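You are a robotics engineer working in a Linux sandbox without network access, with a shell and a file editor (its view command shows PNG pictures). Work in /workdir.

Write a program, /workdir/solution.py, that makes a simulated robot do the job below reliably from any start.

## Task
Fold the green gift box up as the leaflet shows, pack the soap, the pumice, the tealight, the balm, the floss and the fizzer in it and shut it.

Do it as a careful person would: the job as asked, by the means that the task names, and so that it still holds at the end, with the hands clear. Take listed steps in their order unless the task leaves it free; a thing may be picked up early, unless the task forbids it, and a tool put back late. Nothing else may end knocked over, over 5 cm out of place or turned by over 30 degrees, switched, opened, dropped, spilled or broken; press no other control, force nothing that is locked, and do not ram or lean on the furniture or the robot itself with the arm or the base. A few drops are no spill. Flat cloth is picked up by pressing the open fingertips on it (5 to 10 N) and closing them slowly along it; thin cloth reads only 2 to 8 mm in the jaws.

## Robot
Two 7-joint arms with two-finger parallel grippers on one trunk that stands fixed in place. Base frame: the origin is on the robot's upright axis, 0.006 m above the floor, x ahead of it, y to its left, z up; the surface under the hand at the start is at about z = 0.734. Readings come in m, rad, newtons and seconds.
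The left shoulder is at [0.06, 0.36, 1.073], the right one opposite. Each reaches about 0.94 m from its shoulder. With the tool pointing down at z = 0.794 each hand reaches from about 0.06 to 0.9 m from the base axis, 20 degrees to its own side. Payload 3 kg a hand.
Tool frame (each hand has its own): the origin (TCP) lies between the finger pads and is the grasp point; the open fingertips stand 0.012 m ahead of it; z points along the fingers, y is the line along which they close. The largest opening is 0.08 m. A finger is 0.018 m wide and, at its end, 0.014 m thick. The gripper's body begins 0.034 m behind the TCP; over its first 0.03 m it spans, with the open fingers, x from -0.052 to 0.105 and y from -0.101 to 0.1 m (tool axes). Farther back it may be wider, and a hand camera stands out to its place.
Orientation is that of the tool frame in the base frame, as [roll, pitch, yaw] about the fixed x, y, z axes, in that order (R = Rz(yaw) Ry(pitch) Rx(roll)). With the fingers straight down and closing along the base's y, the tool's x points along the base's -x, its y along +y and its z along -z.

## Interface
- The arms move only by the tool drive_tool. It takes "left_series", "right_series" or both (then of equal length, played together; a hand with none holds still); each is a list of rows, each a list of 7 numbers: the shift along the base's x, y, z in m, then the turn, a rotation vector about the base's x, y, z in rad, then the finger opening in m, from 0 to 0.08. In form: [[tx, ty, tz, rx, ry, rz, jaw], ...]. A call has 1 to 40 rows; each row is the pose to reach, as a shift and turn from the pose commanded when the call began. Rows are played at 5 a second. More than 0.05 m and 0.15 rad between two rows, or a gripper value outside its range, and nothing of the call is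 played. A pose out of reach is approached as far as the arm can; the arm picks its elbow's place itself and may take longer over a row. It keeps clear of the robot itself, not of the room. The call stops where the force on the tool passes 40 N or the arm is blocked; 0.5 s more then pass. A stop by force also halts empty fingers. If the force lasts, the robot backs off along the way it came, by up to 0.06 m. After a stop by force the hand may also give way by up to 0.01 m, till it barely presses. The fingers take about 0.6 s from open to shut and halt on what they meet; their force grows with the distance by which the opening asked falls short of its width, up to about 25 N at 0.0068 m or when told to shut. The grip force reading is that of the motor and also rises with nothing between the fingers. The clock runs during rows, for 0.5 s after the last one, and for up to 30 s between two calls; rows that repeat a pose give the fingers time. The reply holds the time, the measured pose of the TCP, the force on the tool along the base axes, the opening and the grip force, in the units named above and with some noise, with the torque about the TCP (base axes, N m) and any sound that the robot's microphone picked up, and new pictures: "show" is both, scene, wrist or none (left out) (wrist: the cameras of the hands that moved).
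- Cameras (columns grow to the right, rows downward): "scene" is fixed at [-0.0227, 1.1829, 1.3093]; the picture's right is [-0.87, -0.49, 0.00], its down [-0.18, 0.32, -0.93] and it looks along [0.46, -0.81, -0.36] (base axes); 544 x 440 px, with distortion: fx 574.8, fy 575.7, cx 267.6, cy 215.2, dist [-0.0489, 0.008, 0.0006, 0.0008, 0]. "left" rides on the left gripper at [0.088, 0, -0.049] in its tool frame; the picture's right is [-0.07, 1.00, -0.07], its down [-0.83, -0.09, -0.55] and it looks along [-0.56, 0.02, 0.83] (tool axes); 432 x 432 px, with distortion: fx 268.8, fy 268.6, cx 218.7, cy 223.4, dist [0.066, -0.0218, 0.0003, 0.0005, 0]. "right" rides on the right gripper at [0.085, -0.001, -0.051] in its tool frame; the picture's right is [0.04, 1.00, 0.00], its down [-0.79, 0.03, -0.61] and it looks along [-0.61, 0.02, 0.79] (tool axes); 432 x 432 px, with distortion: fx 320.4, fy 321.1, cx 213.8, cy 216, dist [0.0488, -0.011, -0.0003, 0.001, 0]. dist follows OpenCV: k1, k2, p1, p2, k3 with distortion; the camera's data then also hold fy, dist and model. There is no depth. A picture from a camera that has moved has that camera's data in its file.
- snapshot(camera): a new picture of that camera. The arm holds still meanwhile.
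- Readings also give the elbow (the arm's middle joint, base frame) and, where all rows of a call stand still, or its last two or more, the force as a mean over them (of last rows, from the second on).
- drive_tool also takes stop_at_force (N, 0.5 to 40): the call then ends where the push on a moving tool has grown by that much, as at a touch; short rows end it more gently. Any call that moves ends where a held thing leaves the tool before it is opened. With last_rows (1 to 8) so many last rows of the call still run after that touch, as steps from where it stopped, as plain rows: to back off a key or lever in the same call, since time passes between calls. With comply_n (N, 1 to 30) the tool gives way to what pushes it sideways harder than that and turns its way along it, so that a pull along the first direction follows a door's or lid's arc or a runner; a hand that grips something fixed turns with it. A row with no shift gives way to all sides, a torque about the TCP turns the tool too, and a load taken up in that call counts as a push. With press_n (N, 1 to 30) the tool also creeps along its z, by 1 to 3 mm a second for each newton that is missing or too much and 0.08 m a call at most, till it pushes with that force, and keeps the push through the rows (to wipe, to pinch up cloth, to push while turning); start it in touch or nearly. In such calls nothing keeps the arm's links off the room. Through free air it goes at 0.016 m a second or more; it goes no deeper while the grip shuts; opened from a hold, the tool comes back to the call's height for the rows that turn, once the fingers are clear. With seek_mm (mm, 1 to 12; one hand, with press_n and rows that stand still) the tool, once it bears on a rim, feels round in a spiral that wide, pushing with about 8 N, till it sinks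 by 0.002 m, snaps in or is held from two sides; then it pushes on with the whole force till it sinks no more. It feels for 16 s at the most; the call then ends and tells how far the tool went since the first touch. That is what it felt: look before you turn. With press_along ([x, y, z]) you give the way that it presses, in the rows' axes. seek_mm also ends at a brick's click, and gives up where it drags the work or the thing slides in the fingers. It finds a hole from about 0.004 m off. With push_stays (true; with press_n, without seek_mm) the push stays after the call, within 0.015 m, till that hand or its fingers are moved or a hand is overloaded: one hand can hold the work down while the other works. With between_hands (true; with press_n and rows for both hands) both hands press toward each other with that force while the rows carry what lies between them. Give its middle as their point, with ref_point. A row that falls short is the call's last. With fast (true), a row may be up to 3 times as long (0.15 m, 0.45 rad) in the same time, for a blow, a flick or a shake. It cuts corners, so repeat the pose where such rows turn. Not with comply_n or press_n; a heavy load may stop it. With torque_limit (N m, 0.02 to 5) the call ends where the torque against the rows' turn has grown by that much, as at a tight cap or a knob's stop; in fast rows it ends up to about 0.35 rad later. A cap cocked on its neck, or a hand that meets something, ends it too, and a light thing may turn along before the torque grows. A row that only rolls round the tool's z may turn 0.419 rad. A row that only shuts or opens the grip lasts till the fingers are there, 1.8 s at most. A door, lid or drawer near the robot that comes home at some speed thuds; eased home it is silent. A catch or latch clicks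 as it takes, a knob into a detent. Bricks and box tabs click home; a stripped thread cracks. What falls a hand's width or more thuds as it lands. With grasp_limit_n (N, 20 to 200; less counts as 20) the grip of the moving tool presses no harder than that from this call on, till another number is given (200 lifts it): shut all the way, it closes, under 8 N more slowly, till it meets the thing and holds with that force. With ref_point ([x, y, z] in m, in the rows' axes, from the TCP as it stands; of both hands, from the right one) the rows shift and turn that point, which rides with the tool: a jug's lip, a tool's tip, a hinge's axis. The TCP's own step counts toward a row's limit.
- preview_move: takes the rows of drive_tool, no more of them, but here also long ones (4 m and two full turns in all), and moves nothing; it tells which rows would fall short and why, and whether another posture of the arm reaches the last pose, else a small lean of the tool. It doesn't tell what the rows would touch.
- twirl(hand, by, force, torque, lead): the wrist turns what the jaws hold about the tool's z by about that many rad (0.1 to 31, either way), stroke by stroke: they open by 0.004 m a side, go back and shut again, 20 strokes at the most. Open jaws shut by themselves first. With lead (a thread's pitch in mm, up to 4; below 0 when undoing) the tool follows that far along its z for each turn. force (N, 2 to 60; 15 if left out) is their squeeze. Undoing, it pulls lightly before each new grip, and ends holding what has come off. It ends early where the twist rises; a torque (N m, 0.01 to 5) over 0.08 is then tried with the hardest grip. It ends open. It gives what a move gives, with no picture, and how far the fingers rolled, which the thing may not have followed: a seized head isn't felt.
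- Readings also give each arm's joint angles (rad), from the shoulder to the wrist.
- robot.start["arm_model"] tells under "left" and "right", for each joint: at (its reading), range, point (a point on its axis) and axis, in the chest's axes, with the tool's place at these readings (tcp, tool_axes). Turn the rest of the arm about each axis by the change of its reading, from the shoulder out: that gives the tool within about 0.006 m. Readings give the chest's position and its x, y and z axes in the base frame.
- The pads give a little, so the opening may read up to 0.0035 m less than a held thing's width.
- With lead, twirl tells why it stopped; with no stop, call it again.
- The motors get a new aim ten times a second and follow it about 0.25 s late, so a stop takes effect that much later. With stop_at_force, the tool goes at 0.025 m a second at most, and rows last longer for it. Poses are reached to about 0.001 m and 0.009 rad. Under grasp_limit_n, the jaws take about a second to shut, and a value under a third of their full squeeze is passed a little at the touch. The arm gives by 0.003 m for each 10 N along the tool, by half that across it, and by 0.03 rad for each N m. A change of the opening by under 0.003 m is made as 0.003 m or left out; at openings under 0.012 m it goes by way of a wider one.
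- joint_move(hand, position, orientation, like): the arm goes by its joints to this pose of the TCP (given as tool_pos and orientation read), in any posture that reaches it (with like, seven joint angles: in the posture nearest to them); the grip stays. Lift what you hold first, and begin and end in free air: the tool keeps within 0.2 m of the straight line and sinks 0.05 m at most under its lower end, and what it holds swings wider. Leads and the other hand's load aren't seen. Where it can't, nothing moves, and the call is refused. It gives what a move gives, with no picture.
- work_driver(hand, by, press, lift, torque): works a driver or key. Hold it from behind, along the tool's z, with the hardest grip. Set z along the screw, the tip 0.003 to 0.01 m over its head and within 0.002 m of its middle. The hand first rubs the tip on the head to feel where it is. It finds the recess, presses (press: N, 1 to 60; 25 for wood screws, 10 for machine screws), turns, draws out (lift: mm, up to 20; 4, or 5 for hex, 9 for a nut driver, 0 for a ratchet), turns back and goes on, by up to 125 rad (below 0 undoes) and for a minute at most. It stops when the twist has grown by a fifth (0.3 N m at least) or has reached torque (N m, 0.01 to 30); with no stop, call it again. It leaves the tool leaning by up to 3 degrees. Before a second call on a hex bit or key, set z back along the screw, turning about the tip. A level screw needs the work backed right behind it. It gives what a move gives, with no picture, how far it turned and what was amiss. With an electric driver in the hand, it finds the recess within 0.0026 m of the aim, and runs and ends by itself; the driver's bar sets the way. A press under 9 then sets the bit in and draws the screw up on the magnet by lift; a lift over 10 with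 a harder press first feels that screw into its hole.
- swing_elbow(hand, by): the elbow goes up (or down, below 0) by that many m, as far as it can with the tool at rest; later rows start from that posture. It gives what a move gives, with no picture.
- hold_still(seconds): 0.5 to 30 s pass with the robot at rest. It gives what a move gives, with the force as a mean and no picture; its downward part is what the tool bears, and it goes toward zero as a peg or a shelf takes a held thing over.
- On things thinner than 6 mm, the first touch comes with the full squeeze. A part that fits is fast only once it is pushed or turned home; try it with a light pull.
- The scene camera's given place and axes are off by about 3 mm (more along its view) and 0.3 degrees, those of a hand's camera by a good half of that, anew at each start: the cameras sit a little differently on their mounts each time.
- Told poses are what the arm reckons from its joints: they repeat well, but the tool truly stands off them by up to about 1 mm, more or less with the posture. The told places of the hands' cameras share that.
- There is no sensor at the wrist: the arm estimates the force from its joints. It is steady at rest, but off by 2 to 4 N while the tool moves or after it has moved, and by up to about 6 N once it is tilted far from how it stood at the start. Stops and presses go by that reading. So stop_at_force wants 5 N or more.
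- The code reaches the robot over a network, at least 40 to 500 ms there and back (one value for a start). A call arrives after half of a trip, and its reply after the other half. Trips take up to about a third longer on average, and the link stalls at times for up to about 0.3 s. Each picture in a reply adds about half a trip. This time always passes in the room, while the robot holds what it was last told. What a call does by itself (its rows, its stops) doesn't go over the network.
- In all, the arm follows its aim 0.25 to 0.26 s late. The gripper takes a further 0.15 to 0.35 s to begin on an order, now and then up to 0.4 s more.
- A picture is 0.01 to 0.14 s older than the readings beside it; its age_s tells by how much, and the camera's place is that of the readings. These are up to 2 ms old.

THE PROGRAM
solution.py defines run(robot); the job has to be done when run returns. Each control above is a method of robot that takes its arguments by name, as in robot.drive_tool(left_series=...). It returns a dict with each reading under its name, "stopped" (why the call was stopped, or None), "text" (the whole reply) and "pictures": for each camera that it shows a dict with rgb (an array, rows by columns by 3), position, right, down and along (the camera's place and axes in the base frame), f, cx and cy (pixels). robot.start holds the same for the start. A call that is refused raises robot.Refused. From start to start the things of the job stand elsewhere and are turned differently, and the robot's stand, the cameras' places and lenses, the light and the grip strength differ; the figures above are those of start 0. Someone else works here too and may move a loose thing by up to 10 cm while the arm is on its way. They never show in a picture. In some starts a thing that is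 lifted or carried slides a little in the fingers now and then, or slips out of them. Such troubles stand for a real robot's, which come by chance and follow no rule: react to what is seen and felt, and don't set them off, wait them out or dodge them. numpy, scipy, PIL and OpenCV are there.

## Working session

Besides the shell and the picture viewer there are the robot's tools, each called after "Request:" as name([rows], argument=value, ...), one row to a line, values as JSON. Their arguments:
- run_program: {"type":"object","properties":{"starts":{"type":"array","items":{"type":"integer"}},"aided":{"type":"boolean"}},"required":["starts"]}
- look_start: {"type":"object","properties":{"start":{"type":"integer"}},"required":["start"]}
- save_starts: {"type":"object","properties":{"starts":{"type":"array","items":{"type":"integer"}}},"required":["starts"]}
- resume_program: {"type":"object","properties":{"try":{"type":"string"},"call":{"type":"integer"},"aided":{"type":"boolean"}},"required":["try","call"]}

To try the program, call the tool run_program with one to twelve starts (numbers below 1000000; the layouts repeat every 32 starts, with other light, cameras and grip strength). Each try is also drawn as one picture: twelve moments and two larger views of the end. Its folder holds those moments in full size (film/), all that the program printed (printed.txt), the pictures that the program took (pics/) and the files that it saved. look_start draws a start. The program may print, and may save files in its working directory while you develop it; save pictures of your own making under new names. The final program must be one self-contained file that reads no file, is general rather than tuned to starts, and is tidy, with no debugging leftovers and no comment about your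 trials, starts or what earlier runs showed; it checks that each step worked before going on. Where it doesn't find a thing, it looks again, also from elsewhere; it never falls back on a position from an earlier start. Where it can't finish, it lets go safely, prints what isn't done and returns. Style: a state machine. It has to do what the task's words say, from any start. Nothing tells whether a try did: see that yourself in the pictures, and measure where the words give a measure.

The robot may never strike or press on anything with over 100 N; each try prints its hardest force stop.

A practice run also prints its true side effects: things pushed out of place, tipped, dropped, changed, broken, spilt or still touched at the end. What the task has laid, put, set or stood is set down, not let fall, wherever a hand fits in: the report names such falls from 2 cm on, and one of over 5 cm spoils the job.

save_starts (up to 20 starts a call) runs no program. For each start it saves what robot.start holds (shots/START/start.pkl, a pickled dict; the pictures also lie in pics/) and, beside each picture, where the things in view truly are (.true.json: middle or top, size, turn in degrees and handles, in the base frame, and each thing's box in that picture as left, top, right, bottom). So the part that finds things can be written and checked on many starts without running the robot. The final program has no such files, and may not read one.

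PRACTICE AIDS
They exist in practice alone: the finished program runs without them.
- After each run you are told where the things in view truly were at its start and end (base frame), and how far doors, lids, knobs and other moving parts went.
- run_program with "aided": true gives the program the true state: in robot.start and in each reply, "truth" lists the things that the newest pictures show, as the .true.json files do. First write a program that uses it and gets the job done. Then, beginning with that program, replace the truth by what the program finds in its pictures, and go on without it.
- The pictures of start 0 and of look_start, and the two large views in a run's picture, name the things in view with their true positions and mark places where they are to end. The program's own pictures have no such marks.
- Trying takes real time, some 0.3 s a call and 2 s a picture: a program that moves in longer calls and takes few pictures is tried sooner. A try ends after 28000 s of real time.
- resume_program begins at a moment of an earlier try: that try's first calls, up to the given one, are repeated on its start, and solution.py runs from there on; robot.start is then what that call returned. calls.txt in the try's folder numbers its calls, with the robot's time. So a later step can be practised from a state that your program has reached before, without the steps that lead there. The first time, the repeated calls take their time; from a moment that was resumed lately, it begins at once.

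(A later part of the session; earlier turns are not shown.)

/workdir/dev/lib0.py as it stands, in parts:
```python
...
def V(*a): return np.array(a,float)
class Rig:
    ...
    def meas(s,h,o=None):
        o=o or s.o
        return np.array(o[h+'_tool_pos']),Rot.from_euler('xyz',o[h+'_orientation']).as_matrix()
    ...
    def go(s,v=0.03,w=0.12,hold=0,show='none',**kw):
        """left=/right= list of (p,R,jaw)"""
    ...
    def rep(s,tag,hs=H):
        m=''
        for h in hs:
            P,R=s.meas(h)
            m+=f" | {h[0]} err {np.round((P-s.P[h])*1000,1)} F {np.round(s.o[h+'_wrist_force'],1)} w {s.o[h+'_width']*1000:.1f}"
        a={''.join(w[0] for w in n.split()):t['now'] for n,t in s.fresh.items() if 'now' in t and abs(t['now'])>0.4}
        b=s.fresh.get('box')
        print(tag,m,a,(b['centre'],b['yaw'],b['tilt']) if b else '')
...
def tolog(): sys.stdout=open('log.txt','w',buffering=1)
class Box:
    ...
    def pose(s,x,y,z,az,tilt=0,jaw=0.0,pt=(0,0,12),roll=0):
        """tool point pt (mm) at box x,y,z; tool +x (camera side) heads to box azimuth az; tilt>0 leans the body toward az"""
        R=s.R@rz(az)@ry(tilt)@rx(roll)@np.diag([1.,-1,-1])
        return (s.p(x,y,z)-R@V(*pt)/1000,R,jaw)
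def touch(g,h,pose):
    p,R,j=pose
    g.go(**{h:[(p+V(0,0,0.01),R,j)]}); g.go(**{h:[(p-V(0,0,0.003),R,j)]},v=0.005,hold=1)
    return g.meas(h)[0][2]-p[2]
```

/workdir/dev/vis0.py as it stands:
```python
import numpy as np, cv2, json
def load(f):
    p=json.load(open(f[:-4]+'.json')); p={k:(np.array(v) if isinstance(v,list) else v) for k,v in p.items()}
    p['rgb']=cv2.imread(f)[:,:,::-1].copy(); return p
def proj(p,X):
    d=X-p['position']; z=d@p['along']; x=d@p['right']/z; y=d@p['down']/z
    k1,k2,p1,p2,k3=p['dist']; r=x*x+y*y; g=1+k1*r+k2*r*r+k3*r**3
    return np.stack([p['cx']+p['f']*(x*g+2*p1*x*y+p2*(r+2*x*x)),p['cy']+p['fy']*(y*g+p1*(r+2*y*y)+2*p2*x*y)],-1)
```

Request:
run_program(starts=[2], aided=true)

```text
start 2: the program ran to its end; ended at 88 s after 28 calls; force stops 0; side effects: gift is still touched; picture: runs/009_start2/film.png
truly, at the start (base frame, m): green gift box middle [0.565, -0.05, 0.744], turned -91.0 degrees; soap middle [0.594, -0.245, 0.751], turned -68.0 degrees; green gift box inside top [0.567, -0.05, 0.745], turned -91.0 degrees; pumice middle [0.498, -0.224, 0.752], turned -56.0 degrees; tealight middle [0.531, -0.448, 0.751], turned 33.0 degrees; balm middle [0.578, 0.2, 0.752], turned -120.0 degrees; floss middle [0.712, 0.224, 0.751], turned -158.0 degrees; fizzer middle [0.531, 0.302, 0.752], turned -125.0 degrees; green gift box right front ear middle [0.479, -0.159, 0.744], turned to 0.0 degrees (shut 90.0, open 0.0); green gift box right side middle [0.563, -0.161, 0.744], turned to 0.0 degrees (shut 90.0, open 0.0); green gift box front wall middle [0.482, -0.049, 0.744], turned to -0.0 degrees (shut 90.0, open 0.0); green gift box wall top middle [0.459, -0.048, 0.744], turned to -0.0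 degrees (shut 90.0, open 0.0); green gift box inner wall middle [0.437, -0.048, 0.744], turned to 0.0 degrees (shut 90.0, open 0.0); green gift box right back ear middle [0.645, -0.162, 0.744], turned to 0.0 degrees (shut 90.0, open 0.0); green gift box left front ear middle [0.482, 0.062, 0.744], turned to 0.0 degrees (shut 90.0, open 0.0); green gift box left side middle [0.567, 0.061, 0.744], turned to 0.0 degrees (shut 90.0, open 0.0)
truly, at the end (base frame, m): green gift box middle [0.567, -0.053, 0.744], turned -91.0 degrees; green gift box inside top [0.569, -0.053, 0.745], turned -91.0 degrees; pumice middle [0.498, -0.224, 0.752], turned -56.0 degrees; balm middle [0.578, 0.2, 0.752], turned -120.0 degrees; floss middle [0.712, 0.224, 0.751], turned -158.0 degrees; fizzer middle [0.531, 0.302, 0.752], turned -125.0 degrees; green gift box left side middle [0.57, 0.058, 0.744], turned to 1.1 degrees (shut 90.0, open 0.0); green gift box right side middle [0.565, -0.164, 0.744], turned to 0.0 degrees (shut 90.0, open 0.0); green gift box back wall middle [0.651, -0.055, 0.744], turned to 0.0 degrees (shut 90.0, open 0.0); green gift box left front ear middle [0.486, 0.059, 0.744], turned to 0.0 degrees (shut 90.0, open 0.0); green gift box front wall middle [0.484, -0.051, 0.744], turned to 0.0 degrees (shut 90.0, open 0.0); green gift box left back ear middle [0.652, 0.055, 0.744], turned to 0.0 degrees (shut 90.0, open 0.0); green gift box wall top middle [0.462, -0.05, 0.744], turned to -0.0 degrees (shut 90.0, open 0.0); green gift box right front ear middle [0.48, -0.161, 0.744], turned to 0.0 degrees (shut 90.0, open 0.0); green gift box inner wall middle [0.44, -0.05, 0.744], turned to -0.0 degrees (shut 90.0, open 0.0); green gift box lid middle [0.729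, -0.057, 0.744], turned to 0.0 degrees (shut 90.0, open 0.0)
truly, parts that move: green gift box right front ear turns from 90 (shut) to 0 (open) degrees: 0 at the start, 0 to 0 on the way, 0 at the end; green gift box right side turns from 90 (shut) to 0 (open) degrees: 0 at the start, 0 to 0 on the way, 0 at the end; green gift box front wall turns from 90 (shut) to 0 (open) degrees: -0 at the start, -0 to -0 on the way, 0 at the end; green gift box wall top turns from 90 (shut) to 0 (open) degrees: -0 at the start, -0 to -0 on the way, -0 at the end; green gift box inner wall turns from 90 (shut) to 0 (open) degrees: 0 at the start, 0 to 0 on the way, -0 at the end; green gift box right back ear turns from 90 (shut) to 0 (open) degrees: 0 at the start, 0 to 0 on the way, 0 at the end; green gift box left front ear turns from 90 (shut) to 0 (open) degrees: 0 at the start, 0 to 0 on the way, 0 at the end; green gift box left side turns from 90 (shut) to 0 (open) degrees: 0 at the start, 0 to 10.6 on the way, 1.1 at the end
```

```bash
cd /workdir/runs; d=$(ls -d */ | tail -1); echo $d; cat $d/log.txt; cp $d/film.png /tmp/m.png
```

```text
009_start2/
zl 0.39999999999995595
zr 0.2533970810798536
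d33.5 t-6  | l err [0.2 2.9 0.3] F [-1.1  6.1  1. ] w 0.0 | r err [ 0.9 -0.7  6.7] F [-5.1 -3.8 15.8] w 60.1 {} ([0.566, -0.051, 0.744], -91.0, 0)
a8  | l err [ 0.4  3.2 -1.1] F [ 0.4  5.7 -1.8] w 0.0 | r err [ 0.9 -0.7  6.7] F [-5.2 -3.8 16. ] w 60.1 {'ls': 4.9} ([0.566, -0.051, 0.744], -91.0, 0)
a16  | l err [ 0.5  3.5 -1.7] F [ 1.6  7.2 -2.5] w 0.0 | r err [ 0.9 -0.7  6.7] F [-5.2 -3.8 16.1] w 60.1 {'ls': 10.6} ([0.566, -0.051, 0.744], -91.0, 0)
a24  | l err [-0.2 -0.1  0.3] F [ 0.9 -0.6 -2.2] w 0.0 | r err [ 1.1 -0.8  6.7] F [-4.4 -3.2 15.6] w 60.1 {} ([0.566, -0.051, 0.744], -91.0, 0)
a32  | l err [ 0.1 -0.2  0.4] F [-0.2  0.8 -3. ] w 0.0 | r err [ 1.1 -0.7  6.7] F [-4.5 -3.1 15.3] w 60.1 {} ([0.566, -0.051, 0.744], -91.0, 0)
a40  | l err [-0.5  0.6  0.2] F [-0.3  0.8 -1.6] w 0.0 | r err [ 1.1 -0.7  6.7] F [-4.2 -3.1 15.4] w 60.1 {} ([0.566, -0.051, 0.744], -91.0, 0)
a50  | l err [-0.2 -0.1  0.2] F [-0.5  0.9 -1.6] w 0.0 | r err [ 1.2 -0.7  6.7] F [-4.2 -2.9 15.2] w 60.1 {} ([0.566, -0.051, 0.744], -91.0, 0)
a60  | l err [-0.3  0.1 -0.3] F [ 1.2 -1.  -0.4] w 0.0 | r err [ 1.2 -0.7  6.7] F [-4.2 -2.8 15.4] w 60.1 {} ([0.566, -0.051, 0.744], -91.0, 0)
rel  | l err [-0.1 -0.1  0.1] F [-1.8  0.2 -1. ] w 0.0 {} ([0.566, -0.051, 0.744], -91.0, 0)
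push 15  | l err [ 0.4 -0.1  0.3] F [-1.8 -0.1 -2.1] w 0.0 | r err [ 1.2 -1.5  6.8] F [-1.6 -6.  16.2] w 60.1 {'ls': 0.6} ([0.566, -0.052, 0.744], -91.0, 0)
rel  | l err [-0.1  0.2  0.3] F [-1.6 -0.1 -1.2] w 0.0 | r err [ 1.3 -1.4  6.8] F [-1.5 -5.7 16.1] w 60.1 {'ls': 0.6} ([0.566, -0.052, 0.744], -91.0, 0)
push 2  | l err [-0.5 -0.1  0.1] F [-1.3  1.2  0.4] w 0.0 | r err [ 2.  -2.   6.7] F [-0.3 -7.2 14.9] w 60.1 {'ls': 0.9} ([0.567, -0.053, 0.744], -91.0, 0)
rel  | l err [-0.3 -0.2 -0.1] F [-0.3  0.4 -0.2] w 0.0 | r err [ 2.  -1.9  6.7] F [-0.2 -6.7 15.1] w 60.1 {'ls': 0.9} ([0.567, -0.053, 0.744], -91.0, 0)
push -10  | l err [ 0.3 -0.2  0. ] F [-0.3  1.5 -0.8] w 0.0 | r err [ 2.  -1.7  6.7] F [-0.2 -6.4 15. ] w 60.1 {'ls': 0.7} ([0.567, -0.053, 0.744], -91.0, 0)
rel  | l err [-0.4  0.1  0. ] F [-0.7 -0.5  0.1] w 0.0 | r err [ 2.1 -1.6  6.7] F [-0.1 -5.8 15. ] w 60.1 {'ls': 0.7} ([0.567, -0.053, 0.744], -91.0, 0)
push -20  | l err [-0.2 -0.3 -0.2] F [-1.1  0.3 -1.1] w 0.0 | r err [ 2.1 -1.6  6.9] F [ 0.2 -5.5 14.8] w 60.1 {'ls': 0.8} ([0.567, -0.053, 0.744], -91.0, 0)
rel  | l err [-0.   0.3  0.2] F [-0.3  1.1 -0.3] w 0.0 | r err [ 2.1 -1.5  6.9] F [ 0.  -5.2 14.8] w 60.1 {'ls': 0.8} ([0.567, -0.053, 0.744], -91.0, 0)
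push -28  | l err [-0.1  0.  -0.2] F [ 0.   0.3 -0.5] w 0.0 | r err [ 2.1 -1.9  6.9] F [-0.5 -6.1 15.2] w 60.1 {'ls': 1.1} ([0.567, -0.053, 0.744], -91.0, 0)
rel  | l err [-0.1 -0.4  0.6] F [-2.   0.6  0.4] w 0.0 | r err [ 2.1 -1.8  6.9] F [-0.2 -5.5 15. ] w 60.1 {'ls': 1.1} ([0.567, -0.053, 0.744], -91.0, 0)
wait  | l err [-0.1 -0.4  0.7] F [-2.   0.5  0.5] w 0.0 | r err [ 2.2 -1.6  6.9] F [-0.1 -4.9 15. ] w 60.1 {'ls': 1.1} ([0.567, -0.053, 0.744], -91.0, 0)
```

```bash
cd /workdir; cat > solution.py <<'E'
import sys; sys.path.insert(0,'/workdir/dev')
from lib0 import *
def run(robot):
    tolog()
    g=Rig(robot); t=g.T['box']; B=Box(t['centre'],t['yaw'],t['foot_top_z'][0])
    g.go(left=B.pose(-150,0,150,180),right=B.pose(100,0,150,0,0))
    zl=touch(g,'left',B.pose(-150,0,0,180))*1000; print('zl',zl)
    g.go(left=B.pose(-150,0,zl+0.6,180))
    def Hd(x,z): return B.pose(x,0,z,0,12,pt=(8.7,0,12),jaw=0.06)
    zr=touch(g,'right',Hd(10,3))*1000; print('zr',zr)
    g.go(right=Hd(9,3+zr-11))
    def L(d,h,t=0): return B.pose(-91.5-d,0,zl+h,180,t,pt=(-8.7,0,12))
    r,t=28.5,-6
    h0=0.0
    g.go(left=[L(45,5,t),L(42,h0,t),L(r,h0,t)],v=0.004,hold=1); g.rep(f'd{r} t{t}')
    for a in (8,16,22,28,34,40,50,60):
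        g.go(left=L(r*np.cos(np.radians(a)),h0+r*np.sin(np.radians(a)),t),v=0.002,hold=2,show='wrist'); g.rep(f'a{a}')
        if a>10 and g.T['left side']['now']<2: return
    g.go(left=L(45,20),v=0.005,hold=1,show='wrist'); g.rep('rel',['left'])
    g.go(right=[Hd(10,8),Hd(40,8),Hd(40,3+zr-7)],left=L(45,3),v=0.005)
    for d,h in ((15,20),(2,25),(-10,25),(-20,22),(-28,16)):
        g.go(left=[L(34,2),L(20,h/2),L(d,h)] if d>0 else [L(34,2),L(2,25),L(d,h)],v=0.003,hold=2,show='wrist'); g.rep(f'push {d}')
        g.go(left=[L(2,30),L(45,h),L(45,3)],v=0.005,hold=2,show='wrist'); g.rep('rel')
    g.go(left=[L(45,3)],v=0.005,hold=30,show='both'); g.rep('wait')
E
```

```text
(no output)
```

Request:
run_program(starts=[2], aided=true)

```text
start 2: the program ran to its end; ended at 19 s after 11 calls; force stops 0; side effects: gift is still touched; picture: runs/010_start2/film.png
truly, at the start (base frame, m): green gift box middle [0.565, -0.05, 0.744], turned -91.0 degrees; soap middle [0.594, -0.245, 0.751], turned -68.0 degrees; green gift box inside top [0.567, -0.05, 0.745], turned -91.0 degrees; pumice middle [0.498, -0.224, 0.752], turned -56.0 degrees; tealight middle [0.531, -0.448, 0.751], turned 33.0 degrees; balm middle [0.578, 0.2, 0.752], turned -120.0 degrees; floss middle [0.712, 0.224, 0.751], turned -158.0 degrees; fizzer middle [0.531, 0.302, 0.752], turned -125.0 degrees; green gift box right front ear middle [0.479, -0.159, 0.744], turned to 0.0 degrees (shut 90.0, open 0.0); green gift box right side middle [0.563, -0.161, 0.744], turned to 0.0 degrees (shut 90.0, open 0.0); green gift box front wall middle [0.482, -0.049, 0.744], turned to -0.0 degrees (shut 90.0, open 0.0); green gift box wall top middle [0.459, -0.048, 0.744], turned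 to -0.0 degrees (shut 90.0, open 0.0); green gift box inner wall middle [0.437, -0.048, 0.744], turned to 0.0 degrees (shut 90.0, open 0.0); green gift box right back ear middle [0.645, -0.162, 0.744], turned to 0.0 degrees (shut 90.0, open 0.0); green gift box left front ear middle [0.482, 0.062, 0.744], turned to 0.0 degrees (shut 90.0, open 0.0); green gift box left side middle [0.567, 0.061, 0.744], turned to 0.0 degrees (shut 90.0, open 0.0)
truly, at the end (base frame, m): green gift box middle [0.567, -0.052, 0.744], turned -91.0 degrees; green gift box inside top [0.568, -0.052, 0.745], turned -91.0 degrees; pumice middle [0.498, -0.224, 0.752], turned -56.0 degrees; balm middle [0.578, 0.2, 0.752], turned -120.0 degrees; floss middle [0.712, 0.224, 0.751], turned -158.0 degrees; fizzer middle [0.531, 0.302, 0.752], turned -125.0 degrees; green gift box left side middle [0.569, 0.059, 0.744], turned to 0.0 degrees (shut 90.0, open 0.0); green gift box back wall middle [0.65, -0.053, 0.744], turned to 0.0 degrees (shut 90.0, open 0.0); green gift box front wall middle [0.483, -0.05, 0.744], turned to 0.0 degrees (shut 90.0, open 0.0); green gift box left front ear middle [0.484, 0.06, 0.744], turned to 0.0 degrees (shut 90.0, open 0.0); green gift box left back ear middle [0.651, 0.057, 0.744], turned to 0.0 degrees (shut 90.0, open 0.0); green gift box wall top middle [0.461, -0.05, 0.744], turned to -0.0 degrees (shut 90.0, open 0.0); green gift box right side middle [0.565, -0.162, 0.744], turned to 0.0 degrees (shut 90.0, open 0.0); green gift box inner wall middle [0.439, -0.05, 0.744], turned to -0.0 degrees (shut 90.0, open 0.0); green gift box right front ear middle [0.481, -0.161, 0.744], turned to 0.0 degrees (shut 90.0, open 0.0); green gift box lid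 middle [0.728, -0.054, 0.744], turned to -0.0 degrees (shut 90.0, open 0.0)
truly, parts that move: green gift box right front ear turns from 90 (shut) to 0 (open) degrees: 0 at the start, 0 to 0 on the way, 0 at the end; green gift box right side turns from 90 (shut) to 0 (open) degrees: 0 at the start, 0 to 0 on the way, 0 at the end; green gift box front wall turns from 90 (shut) to 0 (open) degrees: -0 at the start, -0 to -0 on the way, 0 at the end; green gift box wall top turns from 90 (shut) to 0 (open) degrees: -0 at the start, -0 to -0 on the way, -0 at the end; green gift box inner wall turns from 90 (shut) to 0 (open) degrees: 0 at the start, 0 to 0 on the way, -0 at the end; green gift box right back ear turns from 90 (shut) to 0 (open) degrees: 0 at the start, 0 to 0 on the way, 0 at the end; green gift box left front ear turns from 90 (shut) to 0 (open) degrees: 0 at the start, 0 to 0 on the way, 0 at the end; green gift box left side turns from 90 (shut) to 0 (open) degrees: 0 at the start, 0 to 8.9 on the way, 0 at the end
```

```bash
cd /workdir/runs; d=$(ls -d */ | tail -1); echo $d; cat $d/log.txt; cp $d/film.png /tmp/m.png
```

```text
010_start2/
zl 0.39999999999995595
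zr 0.3533970810798426
d28.5 t-6  | l err [0.9 6.9 0.1] F [ 0.4 15.1  2.7] w 0.0 | r err [ 2.2 -1.9 10.6] F [-3.8 -8.4 24.2] w 60.2 {} ([0.567, -0.052, 0.744], -91.0, 0)
a8  | l err [ 0.8  7.2 -1.6] F [ 2.1 14.4 -1.8] w 0.0 | r err [ 2.3 -1.9 10.6] F [-4.  -8.6 24.6] w 60.2 {'ls': 3.2} ([0.567, -0.052, 0.744], -91.0, 0)
a16  | l err [ 1.   7.4 -1.9] F [ 1.9 15.7 -0.8] w 0.0 | r err [ 2.3 -2.  10.6] F [-3.7 -8.7 24.5] w 60.2 {'ls': 8.9} ([0.567, -0.052, 0.744], -91.0, 0)
a22  | l err [-0.3 -0.3  0.4] F [-1.1 -0.1 -2.6] w 0.0 | r err [ 2.3 -2.1 10.6] F [-3.3 -8.  24. ] w 60.2 {} ([0.567, -0.052, 0.744], -91.0, 0)
```

```bash
cd /workdir; cat > solution.py <<'E'
import sys; sys.path.insert(0,'/workdir/dev')
from lib0 import *
def run(robot):
    tolog()
    g=Rig(robot); t=g.T['box']; B=Box(t['centre'],t['yaw'],t['foot_top_z'][0])
    g.go(left=B.pose(-150,0,150,180),right=B.pose(100,0,150,0,0))
    zl=touch(g,'left',B.pose(-150,0,0,180))*1000; print('zl',zl)
    g.go(left=B.pose(-150,0,zl+0.6,180))
    def Hd(x,z): return B.pose(x,0,z,0,12,pt=(8.7,0,12),jaw=0.06)
    zr=touch(g,'right',Hd(50,3))*1000; print('zr',zr)
    g.go(right=Hd(49,3+zr-10))
    def L(d,h,t=0): return B.pose(-91.5-d,0,zl+h,180,t,pt=(-8.7,0,12))
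    def rep(a):
        P,R=g.meas('left'); q=B.R.T@(P+R@V(-8.7,0,12)/1000-B.c)*1000; n=g.T['left side']['now']
        print(a,f"tip d {-q[0]-91.5:.1f} z {q[2]-zl:.1f} card {n} bottom {37*np.sin(np.radians(n)):.1f} F",g.o['left_wrist_force'],'err',((P-g.P['left'])*1000).round(1))
    for mode in (0,1):
        r=29; h0=0
        T=(lambda a:-6) if mode==0 else (lambda a:-max(6,min(a,30)))
        g.go(left=[L(45,5,T(0)),L(42,h0,T(0)),L(r,h0,T(0))],v=0.004,hold=1); rep(0)
        for a in ((8,14,16,17,18,19,20,21,22,23,24,26,28,30) if mode==0 else (8,16,20,24,28,32,36,40,44,48,52,56,60,65,70)):
            g.go(left=L(r*np.cos(np.radians(a)),h0+r*np.sin(np.radians(a)),T(a)),v=0.001,show='wrist'); rep(a)
            if a>10 and g.T['left side']['now']<2: break
        g.go(left=L(45,20),v=0.005,hold=1,show='wrist'); g.rep('rel',['left'])
E
```

```text
(no output)
```

Request:
run_program(starts=[2], aided=true)

```text
start 2: the program ran to its end; ended at 40 s after 25 calls; force stops 0; side effects: gift is still touched; picture: runs/011_start2/film.png
truly, at the start (base frame, m): green gift box middle [0.565, -0.05, 0.744], turned -91.0 degrees; soap middle [0.594, -0.245, 0.751], turned -68.0 degrees; green gift box inside top [0.567, -0.05, 0.745], turned -91.0 degrees; pumice middle [0.498, -0.224, 0.752], turned -56.0 degrees; tealight middle [0.531, -0.448, 0.751], turned 33.0 degrees; balm middle [0.578, 0.2, 0.752], turned -120.0 degrees; floss middle [0.712, 0.224, 0.751], turned -158.0 degrees; fizzer middle [0.531, 0.302, 0.752], turned -125.0 degrees; green gift box right front ear middle [0.479, -0.159, 0.744], turned to 0.0 degrees (shut 90.0, open 0.0); green gift box right side middle [0.563, -0.161, 0.744], turned to 0.0 degrees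 (shut 90.0, open 0.0); green gift box front wall middle [0.482, -0.049, 0.744], turned to -0.0 degrees (shut 90.0, open 0.0); green gift box wall top middle [0.459, -0.048, 0.744], turned to -0.0 degrees (shut 90.0, open 0.0); green gift box inner wall middle [0.437, -0.048, 0.744], turned to 0.0 degrees (shut 90.0, open 0.0); green gift box right back ear middle [0.645, -0.162, 0.744], turned to 0.0 degrees (shut 90.0, open 0.0); green gift box left front ear middle [0.482, 0.062, 0.744], turned to 0.0 degrees (shut 90.0, open 0.0); green gift box left side middle [0.567, 0.061, 0.744], turned to 0.0 degrees (shut 90.0, open 0.0)
truly, at the end (base frame, m): green gift box middle [0.567, -0.052, 0.744], turned -91.0 degrees; green gift box inside top [0.569, -0.052, 0.745], turned -91.0 degrees; pumice middle [0.498, -0.224, 0.752], turned -56.0 degrees; balm middle [0.578, 0.2, 0.752], turned -120.0 degrees; floss middle [0.712, 0.224, 0.751], turned -158.0 degrees; fizzer middle [0.531, 0.302, 0.752], turned -125.0 degrees; green gift box left side middle [0.569, 0.059, 0.744], turned to 0.0 degrees (shut 90.0, open 0.0); green gift box right side middle [0.565, -0.162, 0.744], turned to 0.0 degrees (shut 90.0, open 0.0); green gift box left front ear middle [0.484, 0.06, 0.744], turned to 0.0 degrees (shut 90.0, open 0.0); green gift box back wall middle [0.65, -0.053, 0.744], turned to 0.0 degrees (shut 90.0, open 0.0); green gift box front wall middle [0.484, -0.05, 0.744], turned to 0.0 degrees (shut 90.0, open 0.0); green gift box left back ear middle [0.651, 0.057, 0.744], turned to 0.0 degrees (shut 90.0, open 0.0); green gift box right front ear middle [0.481, -0.161, 0.744], turned to 0.0 degrees (shut 90.0, open 0.0); green gift box wall top middle [0.461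, -0.05, 0.744], turned to -0.0 degrees (shut 90.0, open 0.0); green gift box inner wall middle [0.439, -0.05, 0.744], turned to -0.0 degrees (shut 90.0, open 0.0); green gift box lid middle [0.728, -0.054, 0.744], turned to -0.0 degrees (shut 90.0, open 0.0)
truly, parts that move: green gift box right front ear turns from 90 (shut) to 0 (open) degrees: 0 at the start, 0 to 0 on the way, 0 at the end; green gift box right side turns from 90 (shut) to 0 (open) degrees: 0 at the start, 0 to 0 on the way, 0 at the end; green gift box front wall turns from 90 (shut) to 0 (open) degrees: -0 at the start, -0 to -0 on the way, 0 at the end; green gift box wall top turns from 90 (shut) to 0 (open) degrees: -0 at the start, -0 to -0 on the way, -0 at the end; green gift box inner wall turns from 90 (shut) to 0 (open) degrees: 0 at the start, 0 to 0 on the way, -0 at the end; green gift box right back ear turns from 90 (shut) to 0 (open) degrees: 0 at the start, 0 to 0 on the way, 0 at the end; green gift box left front ear turns from 90 (shut) to 0 (open) degrees: 0 at the start, 0 to 0 on the way, 0 at the end; green gift box left side turns from 90 (shut) to 0 (open) degrees: 0 at the start, 0 to 13.2 on the way, 0 at the end
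```

```bash
cd /workdir/runs; d=$(ls -d */ | tail -1); echo $d; cat $d/log.txt; cp $d/film.png /tmp/m.png
```

```text
011_start2/
zl 0.19999999999997797
zr 0.2533970810798536
0 tip d 36.5 z 0.2 card -0.0 bottom -0.0 F [0.0, 14.1, 1.9] err [0.6 7.4 0.3]
8 tip d 36.1 z 2.4 card 3.2 bottom 2.1 F [0.2, 13.9, -1.2] err [ 0.7  7.3 -1.6]
14 tip d 35.6 z 5.2 card 7.7 bottom 5.0 F [1.2, 14.8, -1.8] err [ 0.9  7.4 -1.8]
16 tip d 35.5 z 6.0 card 8.8 bottom 5.7 F [0.8, 16.5, -2.6] err [ 1.1  7.4 -1.9]
17 tip d 35.4 z 6.0 card 8.9 bottom 5.7 F [0.9, 16.4, -2.8] err [ 1.2  7.5 -2.4]
18 tip d 35.2 z 7.6 card 11.0 bottom 7.1 F [2.2, 13.8, -2.9] err [ 1.   7.4 -1.3]
19 tip d 35.1 z 7.8 card 11.3 bottom 7.3 F [2.2, 14.1, -3.0] err [ 1.   7.5 -1.6]
20 tip d 34.9 z 8.1 card 11.8 bottom 7.6 F [3.6, 16.1, -2.5] err [ 0.9  7.5 -1.8]
21 tip d 34.8 z 8.1 card 11.9 bottom 7.6 F [2.6, 14.3, -3.3] err [ 0.9  7.5 -2.2]
22 tip d 26.8 z 11.3 card 0.0 bottom 0.0 F [-1.0, 1.2, -1.2] err [ 0.4 -0.1  0.4]
rel  | l err [-0.6  0.1  0.4] F [-0.5 -0.3  0.3] w 0.0 {} ([0.566, -0.051, 0.744], -91.0, 0)
0 tip d 35.5 z 0.2 card -0.0 bottom -0.0 F [-1.5, 15.2, 2.2] err [0.7 6.4 0.3]
8 tip d 35.5 z 2.9 card 4.1 bottom 2.6 F [0.5, 14.2, -2.3] err [ 0.8  6.7 -1. ]
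16 tip d 35.4 z 6.4 card 10.2 bottom 6.6 F [2.0, 13.6, -1.0] err [ 0.8  7.4 -1.5]
20 tip d 34.6 z 8.7 card 12.6 bottom 8.1 F [0.2, 13.7, -0.7] err [ 1.3  7.1 -1.2]
24 tip d 34.6 z 10.0 card 13.2 bottom 8.4 F [0.7, 15.0, -0.6] err [ 1.5  7.9 -1.8]
28 tip d 25.2 z 14.0 card 0.0 bottom 0.0 F [1.4, -0.9, -2.2] err [-0.4 -0.3  0.4]
rel  | l err [-0.3 -0.5  0.7] F [-1.7  0.1  0.1] w 0.0 {} ([0.567, -0.052, 0.744], -91.0, 0)
```

```bash
cd /workdir; cat > solution.py <<'E'
import sys; sys.path.insert(0,'/workdir/dev')
from lib0 import *
def run(robot):
    tolog()
    g=Rig(robot); t=g.T['box']; B=Box(t['centre'],t['yaw'],t['foot_top_z'][0])
    zl=0.3; zr=0.25
    def L(d,h,t=0,jaw=80): return B.pose(-91.5-d,0,zl+h,-90,0,jaw=jaw/1000,pt=(0,jaw/2,12),roll=t)
    def Hd(x,z): return B.pose(x,0,z,0,12,pt=(8.7,0,12),jaw=0.06)
    g.go(left=L(45,100,3),right=Hd(95,100))
    g.go(left=L(45,10,3),right=Hd(95,10))
    g.go(right=Hd(95,3+zr-9),v=0.005)
    def rep(a):
        P,R=g.meas('left'); q=B.R.T@(P+R@V(0,g.o['left_width']*500,12)/1000-B.c)*1000; n=g.T['left side']['now']
        print(a,f"tip d {-q[0]-91.5:.1f} z {q[2]-zl:.1f} card {n} bottom {37*np.sin(np.radians(n)):.1f} F",g.o['left_wrist_force'],'err',((P-g.P['left'])*1000).round(1),g.o['left_width'],g.o['left_finger_force'],g.o['right_wrist_force'],g.T['box']['tilt'])
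    r=31
    def roll(h,jaw=80): return np.degrees(np.arcsin((3.7-h)/(jaw+(13.5 if h>3.7 else 0))))
    g.go(left=[L(45,5,2.5),L(42,.7,2.3),L(r,.7,2.3)],v=0.004,hold=1); rep(0)
    for a in (8,16,20,24,28,32,36,42,48,54,60,70,80,90):
        h=.7+r*np.sin(np.radians(a)); h=min(h,24)
        o=g.go(left=L(r*np.cos(np.radians(a)),h,roll(h)),v=0.001,show='wrist'); rep(a)
        if a>10 and g.T['left side']['now']<2 or o['stopped']: break
    g.go(left=L(45,h,roll(h)),v=0.005,hold=1,show='wrist'); rep('rel')
E
```

```text
(no output)
```

Request:
run_program(starts=[2], aided=true)

```text
start 2: the program ran to its end; ended at 15 s after 9 calls; force stops 0; side effects: gift right side is still touched; picture: runs/012_start2/film.png
truly, at the start (base frame, m): green gift box middle [0.565, -0.05, 0.744], turned -91.0 degrees; soap middle [0.594, -0.245, 0.751], turned -68.0 degrees; green gift box inside top [0.567, -0.05, 0.745], turned -91.0 degrees; pumice middle [0.498, -0.224, 0.752], turned -56.0 degrees; tealight middle [0.531, -0.448, 0.751], turned 33.0 degrees; balm middle [0.578, 0.2, 0.752], turned -120.0 degrees; floss middle [0.712, 0.224, 0.751], turned -158.0 degrees; fizzer middle [0.531, 0.302, 0.752], turned -125.0 degrees; green gift box right front ear middle [0.479, -0.159, 0.744], turned to 0.0 degrees (shut 90.0, open 0.0); green gift box right side middle [0.563, -0.161, 0.744], turned to 0.0 degrees (shut 90.0, open 0.0); green gift box front wall middle [0.482, -0.049, 0.744], turned to -0.0 degrees (shut 90.0, open 0.0); green gift box wall top middle [0.459, -0.048, 0.744], turned to -0.0 degrees (shut 90.0, open 0.0); green gift box inner wall middle [0.437, -0.048, 0.744], turned to 0.0 degrees (shut 90.0, open 0.0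); green gift box right back ear middle [0.645, -0.162, 0.744], turned to 0.0 degrees (shut 90.0, open 0.0); green gift box left front ear middle [0.482, 0.062, 0.744], turned to 0.0 degrees (shut 90.0, open 0.0); green gift box left side middle [0.567, 0.061, 0.744], turned to 0.0 degrees (shut 90.0, open 0.0)
truly, at the end (base frame, m): green gift box middle [0.566, -0.052, 0.744], turned -91.0 degrees; soap middle [0.594, -0.245, 0.751], turned -68.0 degrees; green gift box inside top [0.568, -0.052, 0.745], turned -91.0 degrees; pumice middle [0.498, -0.224, 0.752], turned -56.0 degrees; balm middle [0.578, 0.2, 0.752], turned -120.0 degrees; floss middle [0.712, 0.224, 0.751], turned -158.0 degrees; fizzer middle [0.531, 0.302, 0.752], turned -125.0 degrees; green gift box left side middle [0.568, 0.059, 0.744], turned to -0.5 degrees (shut 90.0, open 0.0); green gift box right side middle [0.565, -0.162, 0.744], turned to 0.1 degrees (shut 90.0, open 0.0); green gift box left front ear middle [0.484, 0.06, 0.744], turned to 0.0 degrees (shut 90.0, open 0.0); green gift box right back ear middle [0.647, -0.163, 0.744], turned to 0.0 degrees (shut 90.0, open 0.0); green gift box left back ear middle [0.651, 0.057, 0.744], turned to 0.0 degrees (shut 90.0, open 0.0); green gift box right front ear middle [0.48, -0.161, 0.744], turned to 0.0 degrees (shut 90.0, open 0.0); green gift box back wall middle [0.65, -0.053, 0.744], turned to 0.0 degrees (shut 90.0, open 0.0); green gift box front wall middle [0.483, -0.05, 0.744], turned to 0.0 degrees (shut 90.0, open 0.0); green gift box wall top middle [0.461, -0.05, 0.744], turned to -0.0 degrees (shut 90.0, open 0.0)
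truly, parts that move: green gift box right front ear turns from 90 (shut) to 0 (open) degrees: 0 at the start, 0 to 0 on the way, 0 at the end; green gift box right side turns from 90 (shut) to 0 (open) degrees: 0 at the start, 0 to 0.6 on the way, 0.1 at the end; green gift box front wall turns from 90 (shut) to 0 (open) degrees: -0 at the start, -0 to -0 on the way, 0 at the end; green gift box wall top turns from 90 (shut) to 0 (open) degrees: -0 at the start, -0 to -0 on the way, -0 at the end; green gift box inner wall turns from 90 (shut) to 0 (open) degrees: 0 at the start, 0 to 0 on the way, 0 at the end; green gift box right back ear turns from 90 (shut) to 0 (open) degrees: 0 at the start, 0 to 0 on the way, 0 at the end; green gift box left front ear turns from 90 (shut) to 0 (open) degrees: 0 at the start, 0 to 0 on the way, 0 at the end; green gift box left side turns from 90 (shut) to 0 (open) degrees: 0 at the start, -0.5 to 12.1 on the way, -0.5 at the end
```

```bash
cd /workdir/runs; d=$(ls -d */ | tail -1); echo $d; cat $d/log.txt; cp $d/film.png /tmp/m.png
```

```text
012_start2/
0 tip d 35.9 z 0.7 card -0.0 bottom -0.0 F [-1.9, 11.9, 0.0] err [ 0.6  4.9 -0.3] 0.0799 0.4 [-5.0, -4.5, 21.8] 0
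8 tip d 35.4 z 4.7 card 5.1 bottom 3.3 F [1.7, 9.1, -1.7] err [ 0.7  4.7 -0.4] 0.0799 0.1 [-4.2, -6.3, 21.3] 0
16 tip d 34.3 z 8.6 card 11.4 bottom 7.3 F [-1.7, 12.4, -1.1] err [ 0.8  4.6 -0.8] 0.0799 0.0 [-3.6, -6.7, 21.3] 0
20 tip d 34.2 z 11.1 card 12.1 bottom 7.8 F [1.7, 10.4, -2.0] err [ 0.8  5.1 -0.1] 0.0799 0.2 [-3.4, -7.0, 21.1] 1
24 tip d 28.2 z 14.2 card -0.5 bottom -0.3 F [-0.4, 0.4, -2.2] err [ 0.  -0.1  0.9] 0.0799 0.0 [-3.0, -6.7, 20.8] 0
rel tip d 44.9 z 14.2 card -0.5 bottom -0.3 F [-0.1, -0.8, 0.0] err [-0.4 -0.1  0.9] 0.0799 0.0 [-3.2, -6.4, 21.1] 0
```

```bash
cd /workdir; cat > /tmp/a.py <<'E'
import sys; sys.path.insert(0,'/workdir/dev')
from vis0 import *; from lib0 import *
S=400
out=[]
for s in [2,3,6,9,10,11,14,15,18,29,30,5]:
    z=[t for t in json.load(open(f'shots/{s}/pics/000_scene.true.json'))['things'] if t['name']=='green gift box'][0]['foot_top_z'][0]
    X,Y=np.meshgrid(np.arange(1.25*S,0.2*S,-1)/S,np.arange(0.7*S,-0.7*S,-1)/S,indexing='ij'); W=np.stack([X,Y,X*0+z],-1)
    p=load(f'shots/{s}/pics/000_scene.png'); uv=proj(p,W).astype(np.float32)
    im=cv2.remap(p['rgb'],uv[...,0],uv[...,1],cv2.INTER_CUBIC)
    for x in np.arange(0.3,1.21,0.1):
        for y in np.arange(-.6,.61,.1): cv2.circle(im,(int((0.7-y)*S),int((1.25-x)*S)),2 if abs(y)<.01 or abs(x-.5)<.01 else 1,(255,0,0),-1)
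    cv2.putText(im,str(s),(5,25),0,0.8,(255,255,255),2)
    out.append(im)
cv2.imwrite('/tmp/m.png',np.vstack([np.hstack(out[i:i+3]) for i in range(0,12,3)])[:,:,::-1])
E
python3 /tmp/a.py
```

```text
(no output)
```

View /tmp/m.png

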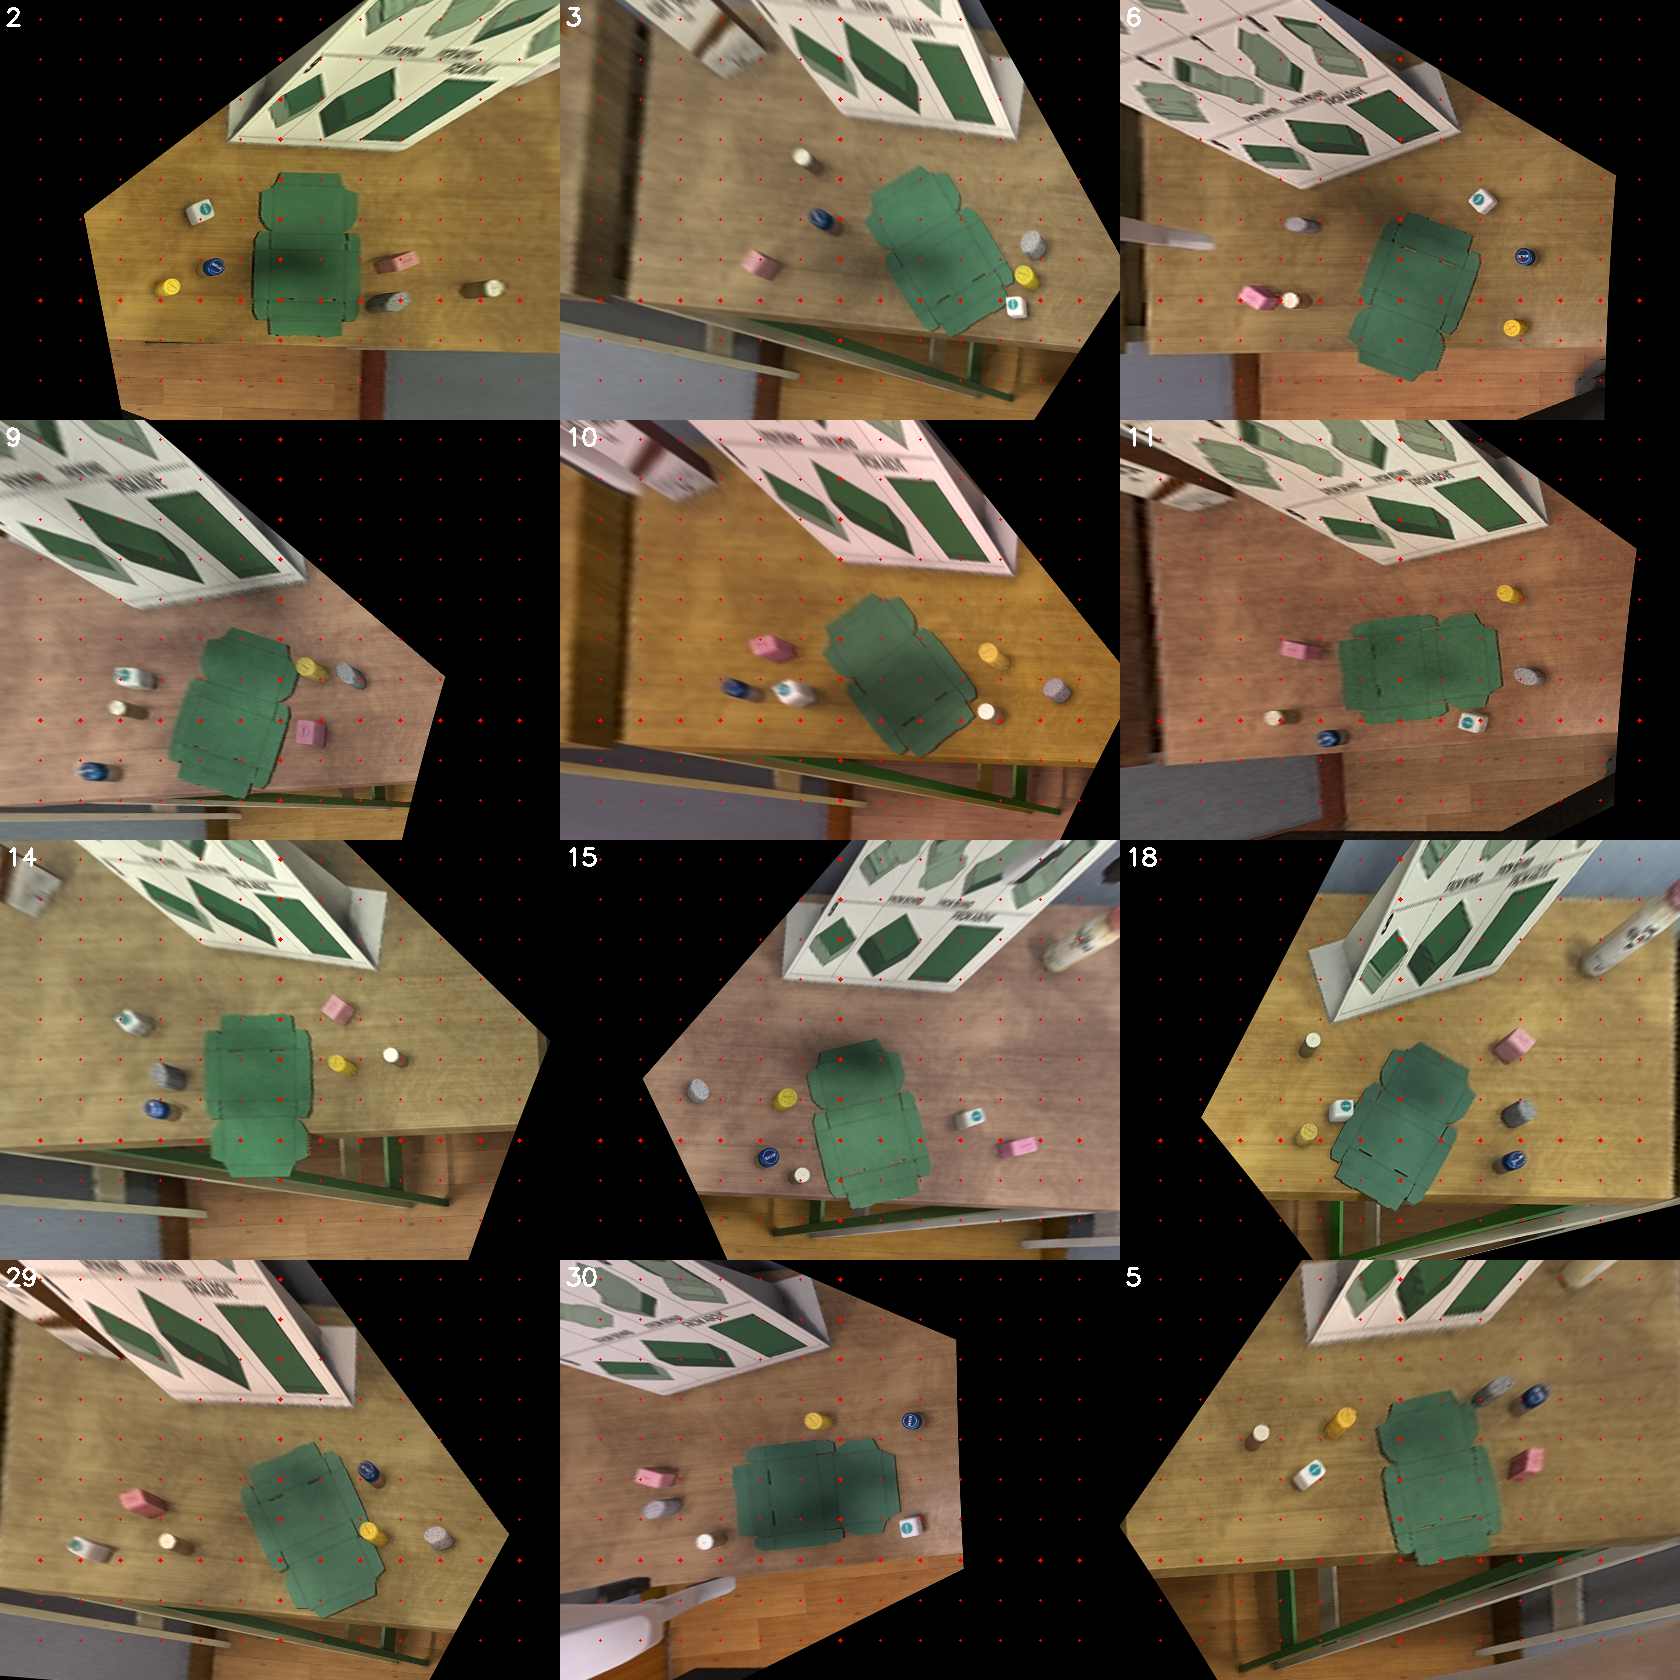

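```bash
cd /workdir; cat > solution.py <<'E'
import sys; sys.path.insert(0,'/workdir/dev')
from lib0 import *
def run(robot):
    tolog()
    g=Rig(robot); t=g.T['box']; B=Box(t['centre'],t['yaw'],t['foot_top_z'][0]+0.0003)
    def Hd(x,y,z): return B.pose(x,y,z,0,0,jaw=0.07)
    g.go(left=B.pose(-200,-100,150,180),right=Hd(0,40,100))
    g.go(right=Hd(0,40,10)); g.go(right=Hd(0,40,0),v=0.005)
    g.go(right=Hd(0,-130,0),v=0.01,hold=1,show='wrist'); g.rep('drag')
    g.go(right=Hd(0,-130,40),show='both'); g.rep('up')
    t=g.T['box']; B=Box(t['centre'],t['yaw'],B.c[2])
    def Hd(x,y,z): return B.pose(x,y,z,0,12,pt=(8.7,0,12),jaw=0.03)
    def L(d,h,s=9): return B.pose(-91.5-d,-42,h,180,30,pt=(-8.7,0,12-s))
    def A(a): return L(37*np.cos(np.radians(a))+1.5*np.sin(np.radians(a)),37*np.sin(np.radians(a)))
    g.go(right=[Hd(30,30,30),Hd(30,30,10)],left=[L(60,60),L(55,0)])
    g.go(right=Hd(30,30,-5),v=0.005)
    cur=0
    for top in (20,40,60,90,105,120,135):
        g.go(left=[L(50,37*np.sin(np.radians(cur))),A(cur)],v=0.008)
        g.go(left=[A(a) for a in np.linspace(cur,top,8)[1:]],v=0.004,hold=3,show='both'); g.rep(f'a{top}')
        g.go(left=[A(a) for a in np.linspace(top,max(0,top-70),5)[1:]]+[L(52,37*np.sin(np.radians(max(0,top-70))))],v=0.008,hold=3,show='both'); g.rep('  rel',['left'])
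        cur=max(0,g.T['left side']['now']-5)
    g.go(left=[L(55,20)],v=0.005,hold=35,show='both'); g.rep('wait')
    robot.hold_still(seconds=30)
    g.go(left=[L(55,20)],show='both'); g.rep('wait')
E
```

```text
(no output)
```

Request:
run_program(starts=[2], aided=true)

```text
start 2: the program ran to its end; ended at 105 s after 31 calls; force stops 16, the hardest at 78 N; side effects: gift is still touched; picture: runs/013_start2/film.png
truly, at the start (base frame, m): green gift box middle [0.565, -0.05, 0.744], turned -91.0 degrees; soap middle [0.594, -0.245, 0.751], turned -68.0 degrees; green gift box inside top [0.567, -0.05, 0.745], turned -91.0 degrees; pumice middle [0.498, -0.224, 0.752], turned -56.0 degrees; tealight middle [0.531, -0.448, 0.751], turned 33.0 degrees; balm middle [0.578, 0.2, 0.752], turned -120.0 degrees; floss middle [0.712, 0.224, 0.751], turned -158.0 degrees; fizzer middle [0.531, 0.302, 0.752], turned -125.0 degrees; green gift box right front ear middle [0.479, -0.159, 0.744], turned to 0.0 degrees (shut 90.0, open 0.0); green gift box right side middle [0.563, -0.161, 0.744], turned to 0.0 degrees (shut 90.0, open 0.0); green gift box front wall middle [0.482, -0.049, 0.744], turned to -0.0 degrees (shut 90.0, open 0.0); green gift box wall top middle [0.459, -0.048, 0.744], turned to -0.0 degrees (shut 90.0, open 0.0); green gift box inner wall middle [0.437, -0.048, 0.744], turned to 0.0 degrees (shut 90.0, open 0.0); green gift box right back ear middle [0.645, -0.162, 0.744], turned to 0.0 degrees (shut 90.0, open 0.0); green gift box left front ear middle [0.482, 0.062, 0.744], turned to 0.0 degrees (shut 90.0, open 0.0); green gift box left side middle [0.567, 0.061, 0.744], turned to 0.0 degrees (shut 90.0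, open 0.0)
truly, at the end (base frame, m): green gift box middle [0.436, -0.044, 0.744], turned -92.0 degrees; soap middle [0.594, -0.245, 0.751], turned -68.0 degrees; green gift box inside top [0.438, -0.044, 0.745], turned -92.0 degrees; pumice middle [0.498, -0.224, 0.752], turned -56.0 degrees; balm middle [0.578, 0.2, 0.752], turned -120.0 degrees; floss middle [0.712, 0.224, 0.751], turned -158.0 degrees; fizzer middle [0.531, 0.302, 0.752], turned -125.0 degrees; green gift box left front ear middle [0.355, 0.068, 0.744], turned to 0.0 degrees (shut 90.0, open 0.0); green gift box back wall middle [0.519, -0.047, 0.744], turned to -0.0 degrees (shut 90.0, open 0.0); green gift box left side middle [0.439, 0.066, 0.744], turned to 0.0 degrees (shut 90.0, open 0.0); green gift box right side middle [0.433, -0.155, 0.744], turned to 0.0 degrees (shut 90.0, open 0.0); green gift box right back ear middle [0.515, -0.157, 0.744], turned to 0.0 degrees (shut 90.0, open 0.0); green gift box front wall middle [0.353, -0.042, 0.744], turned to -0.0 degrees (shut 90.0, open 0.0); green gift box left back ear middle [0.522, 0.063, 0.744], turned to 0.0 degrees (shut 90.0, open 0.0); green gift box lid middle [0.597, -0.049, 0.744], turned to 0.0 degrees (shut 90.0, open 0.0); green gift box wall top middle [0.33, -0.041, 0.744], turned to -0.0 degrees (shut 90.0, open 0.0)
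truly, parts that move: green gift box right front ear turns from 90 (shut) to 0 (open) degrees: 0 at the start, 0 to 0 on the way, 0 at the end; green gift box right side turns from 90 (shut) to 0 (open) degrees: 0 at the start, 0 to 0 on the way, 0 at the end; green gift box front wall turns from 90 (shut) to 0 (open) degrees: -0 at the start, -0 to -0 on the way, -0 at the end; green gift box wall top turns from 90 (shut) to 0 (open) degrees: -0 at the start, -0 to -0 on the way, -0 at the end; green gift box inner wall turns from 90 (shut) to 0 (open) degrees: 0 at the start, 0 to 0 on the way, -0 at the end; green gift box right back ear turns from 90 (shut) to 0 (open) degrees: 0 at the start, 0 to 0 on the way, 0 at the end; green gift box left front ear turns from 90 (shut) to 0 (open) degrees: 0 at the start, 0 to 0 on the way, 0 at the end; green gift box left side turns from 90 (shut) to 0 (open) degrees: 0 at the start, 0 to 0 on the way, 0 at the end
```

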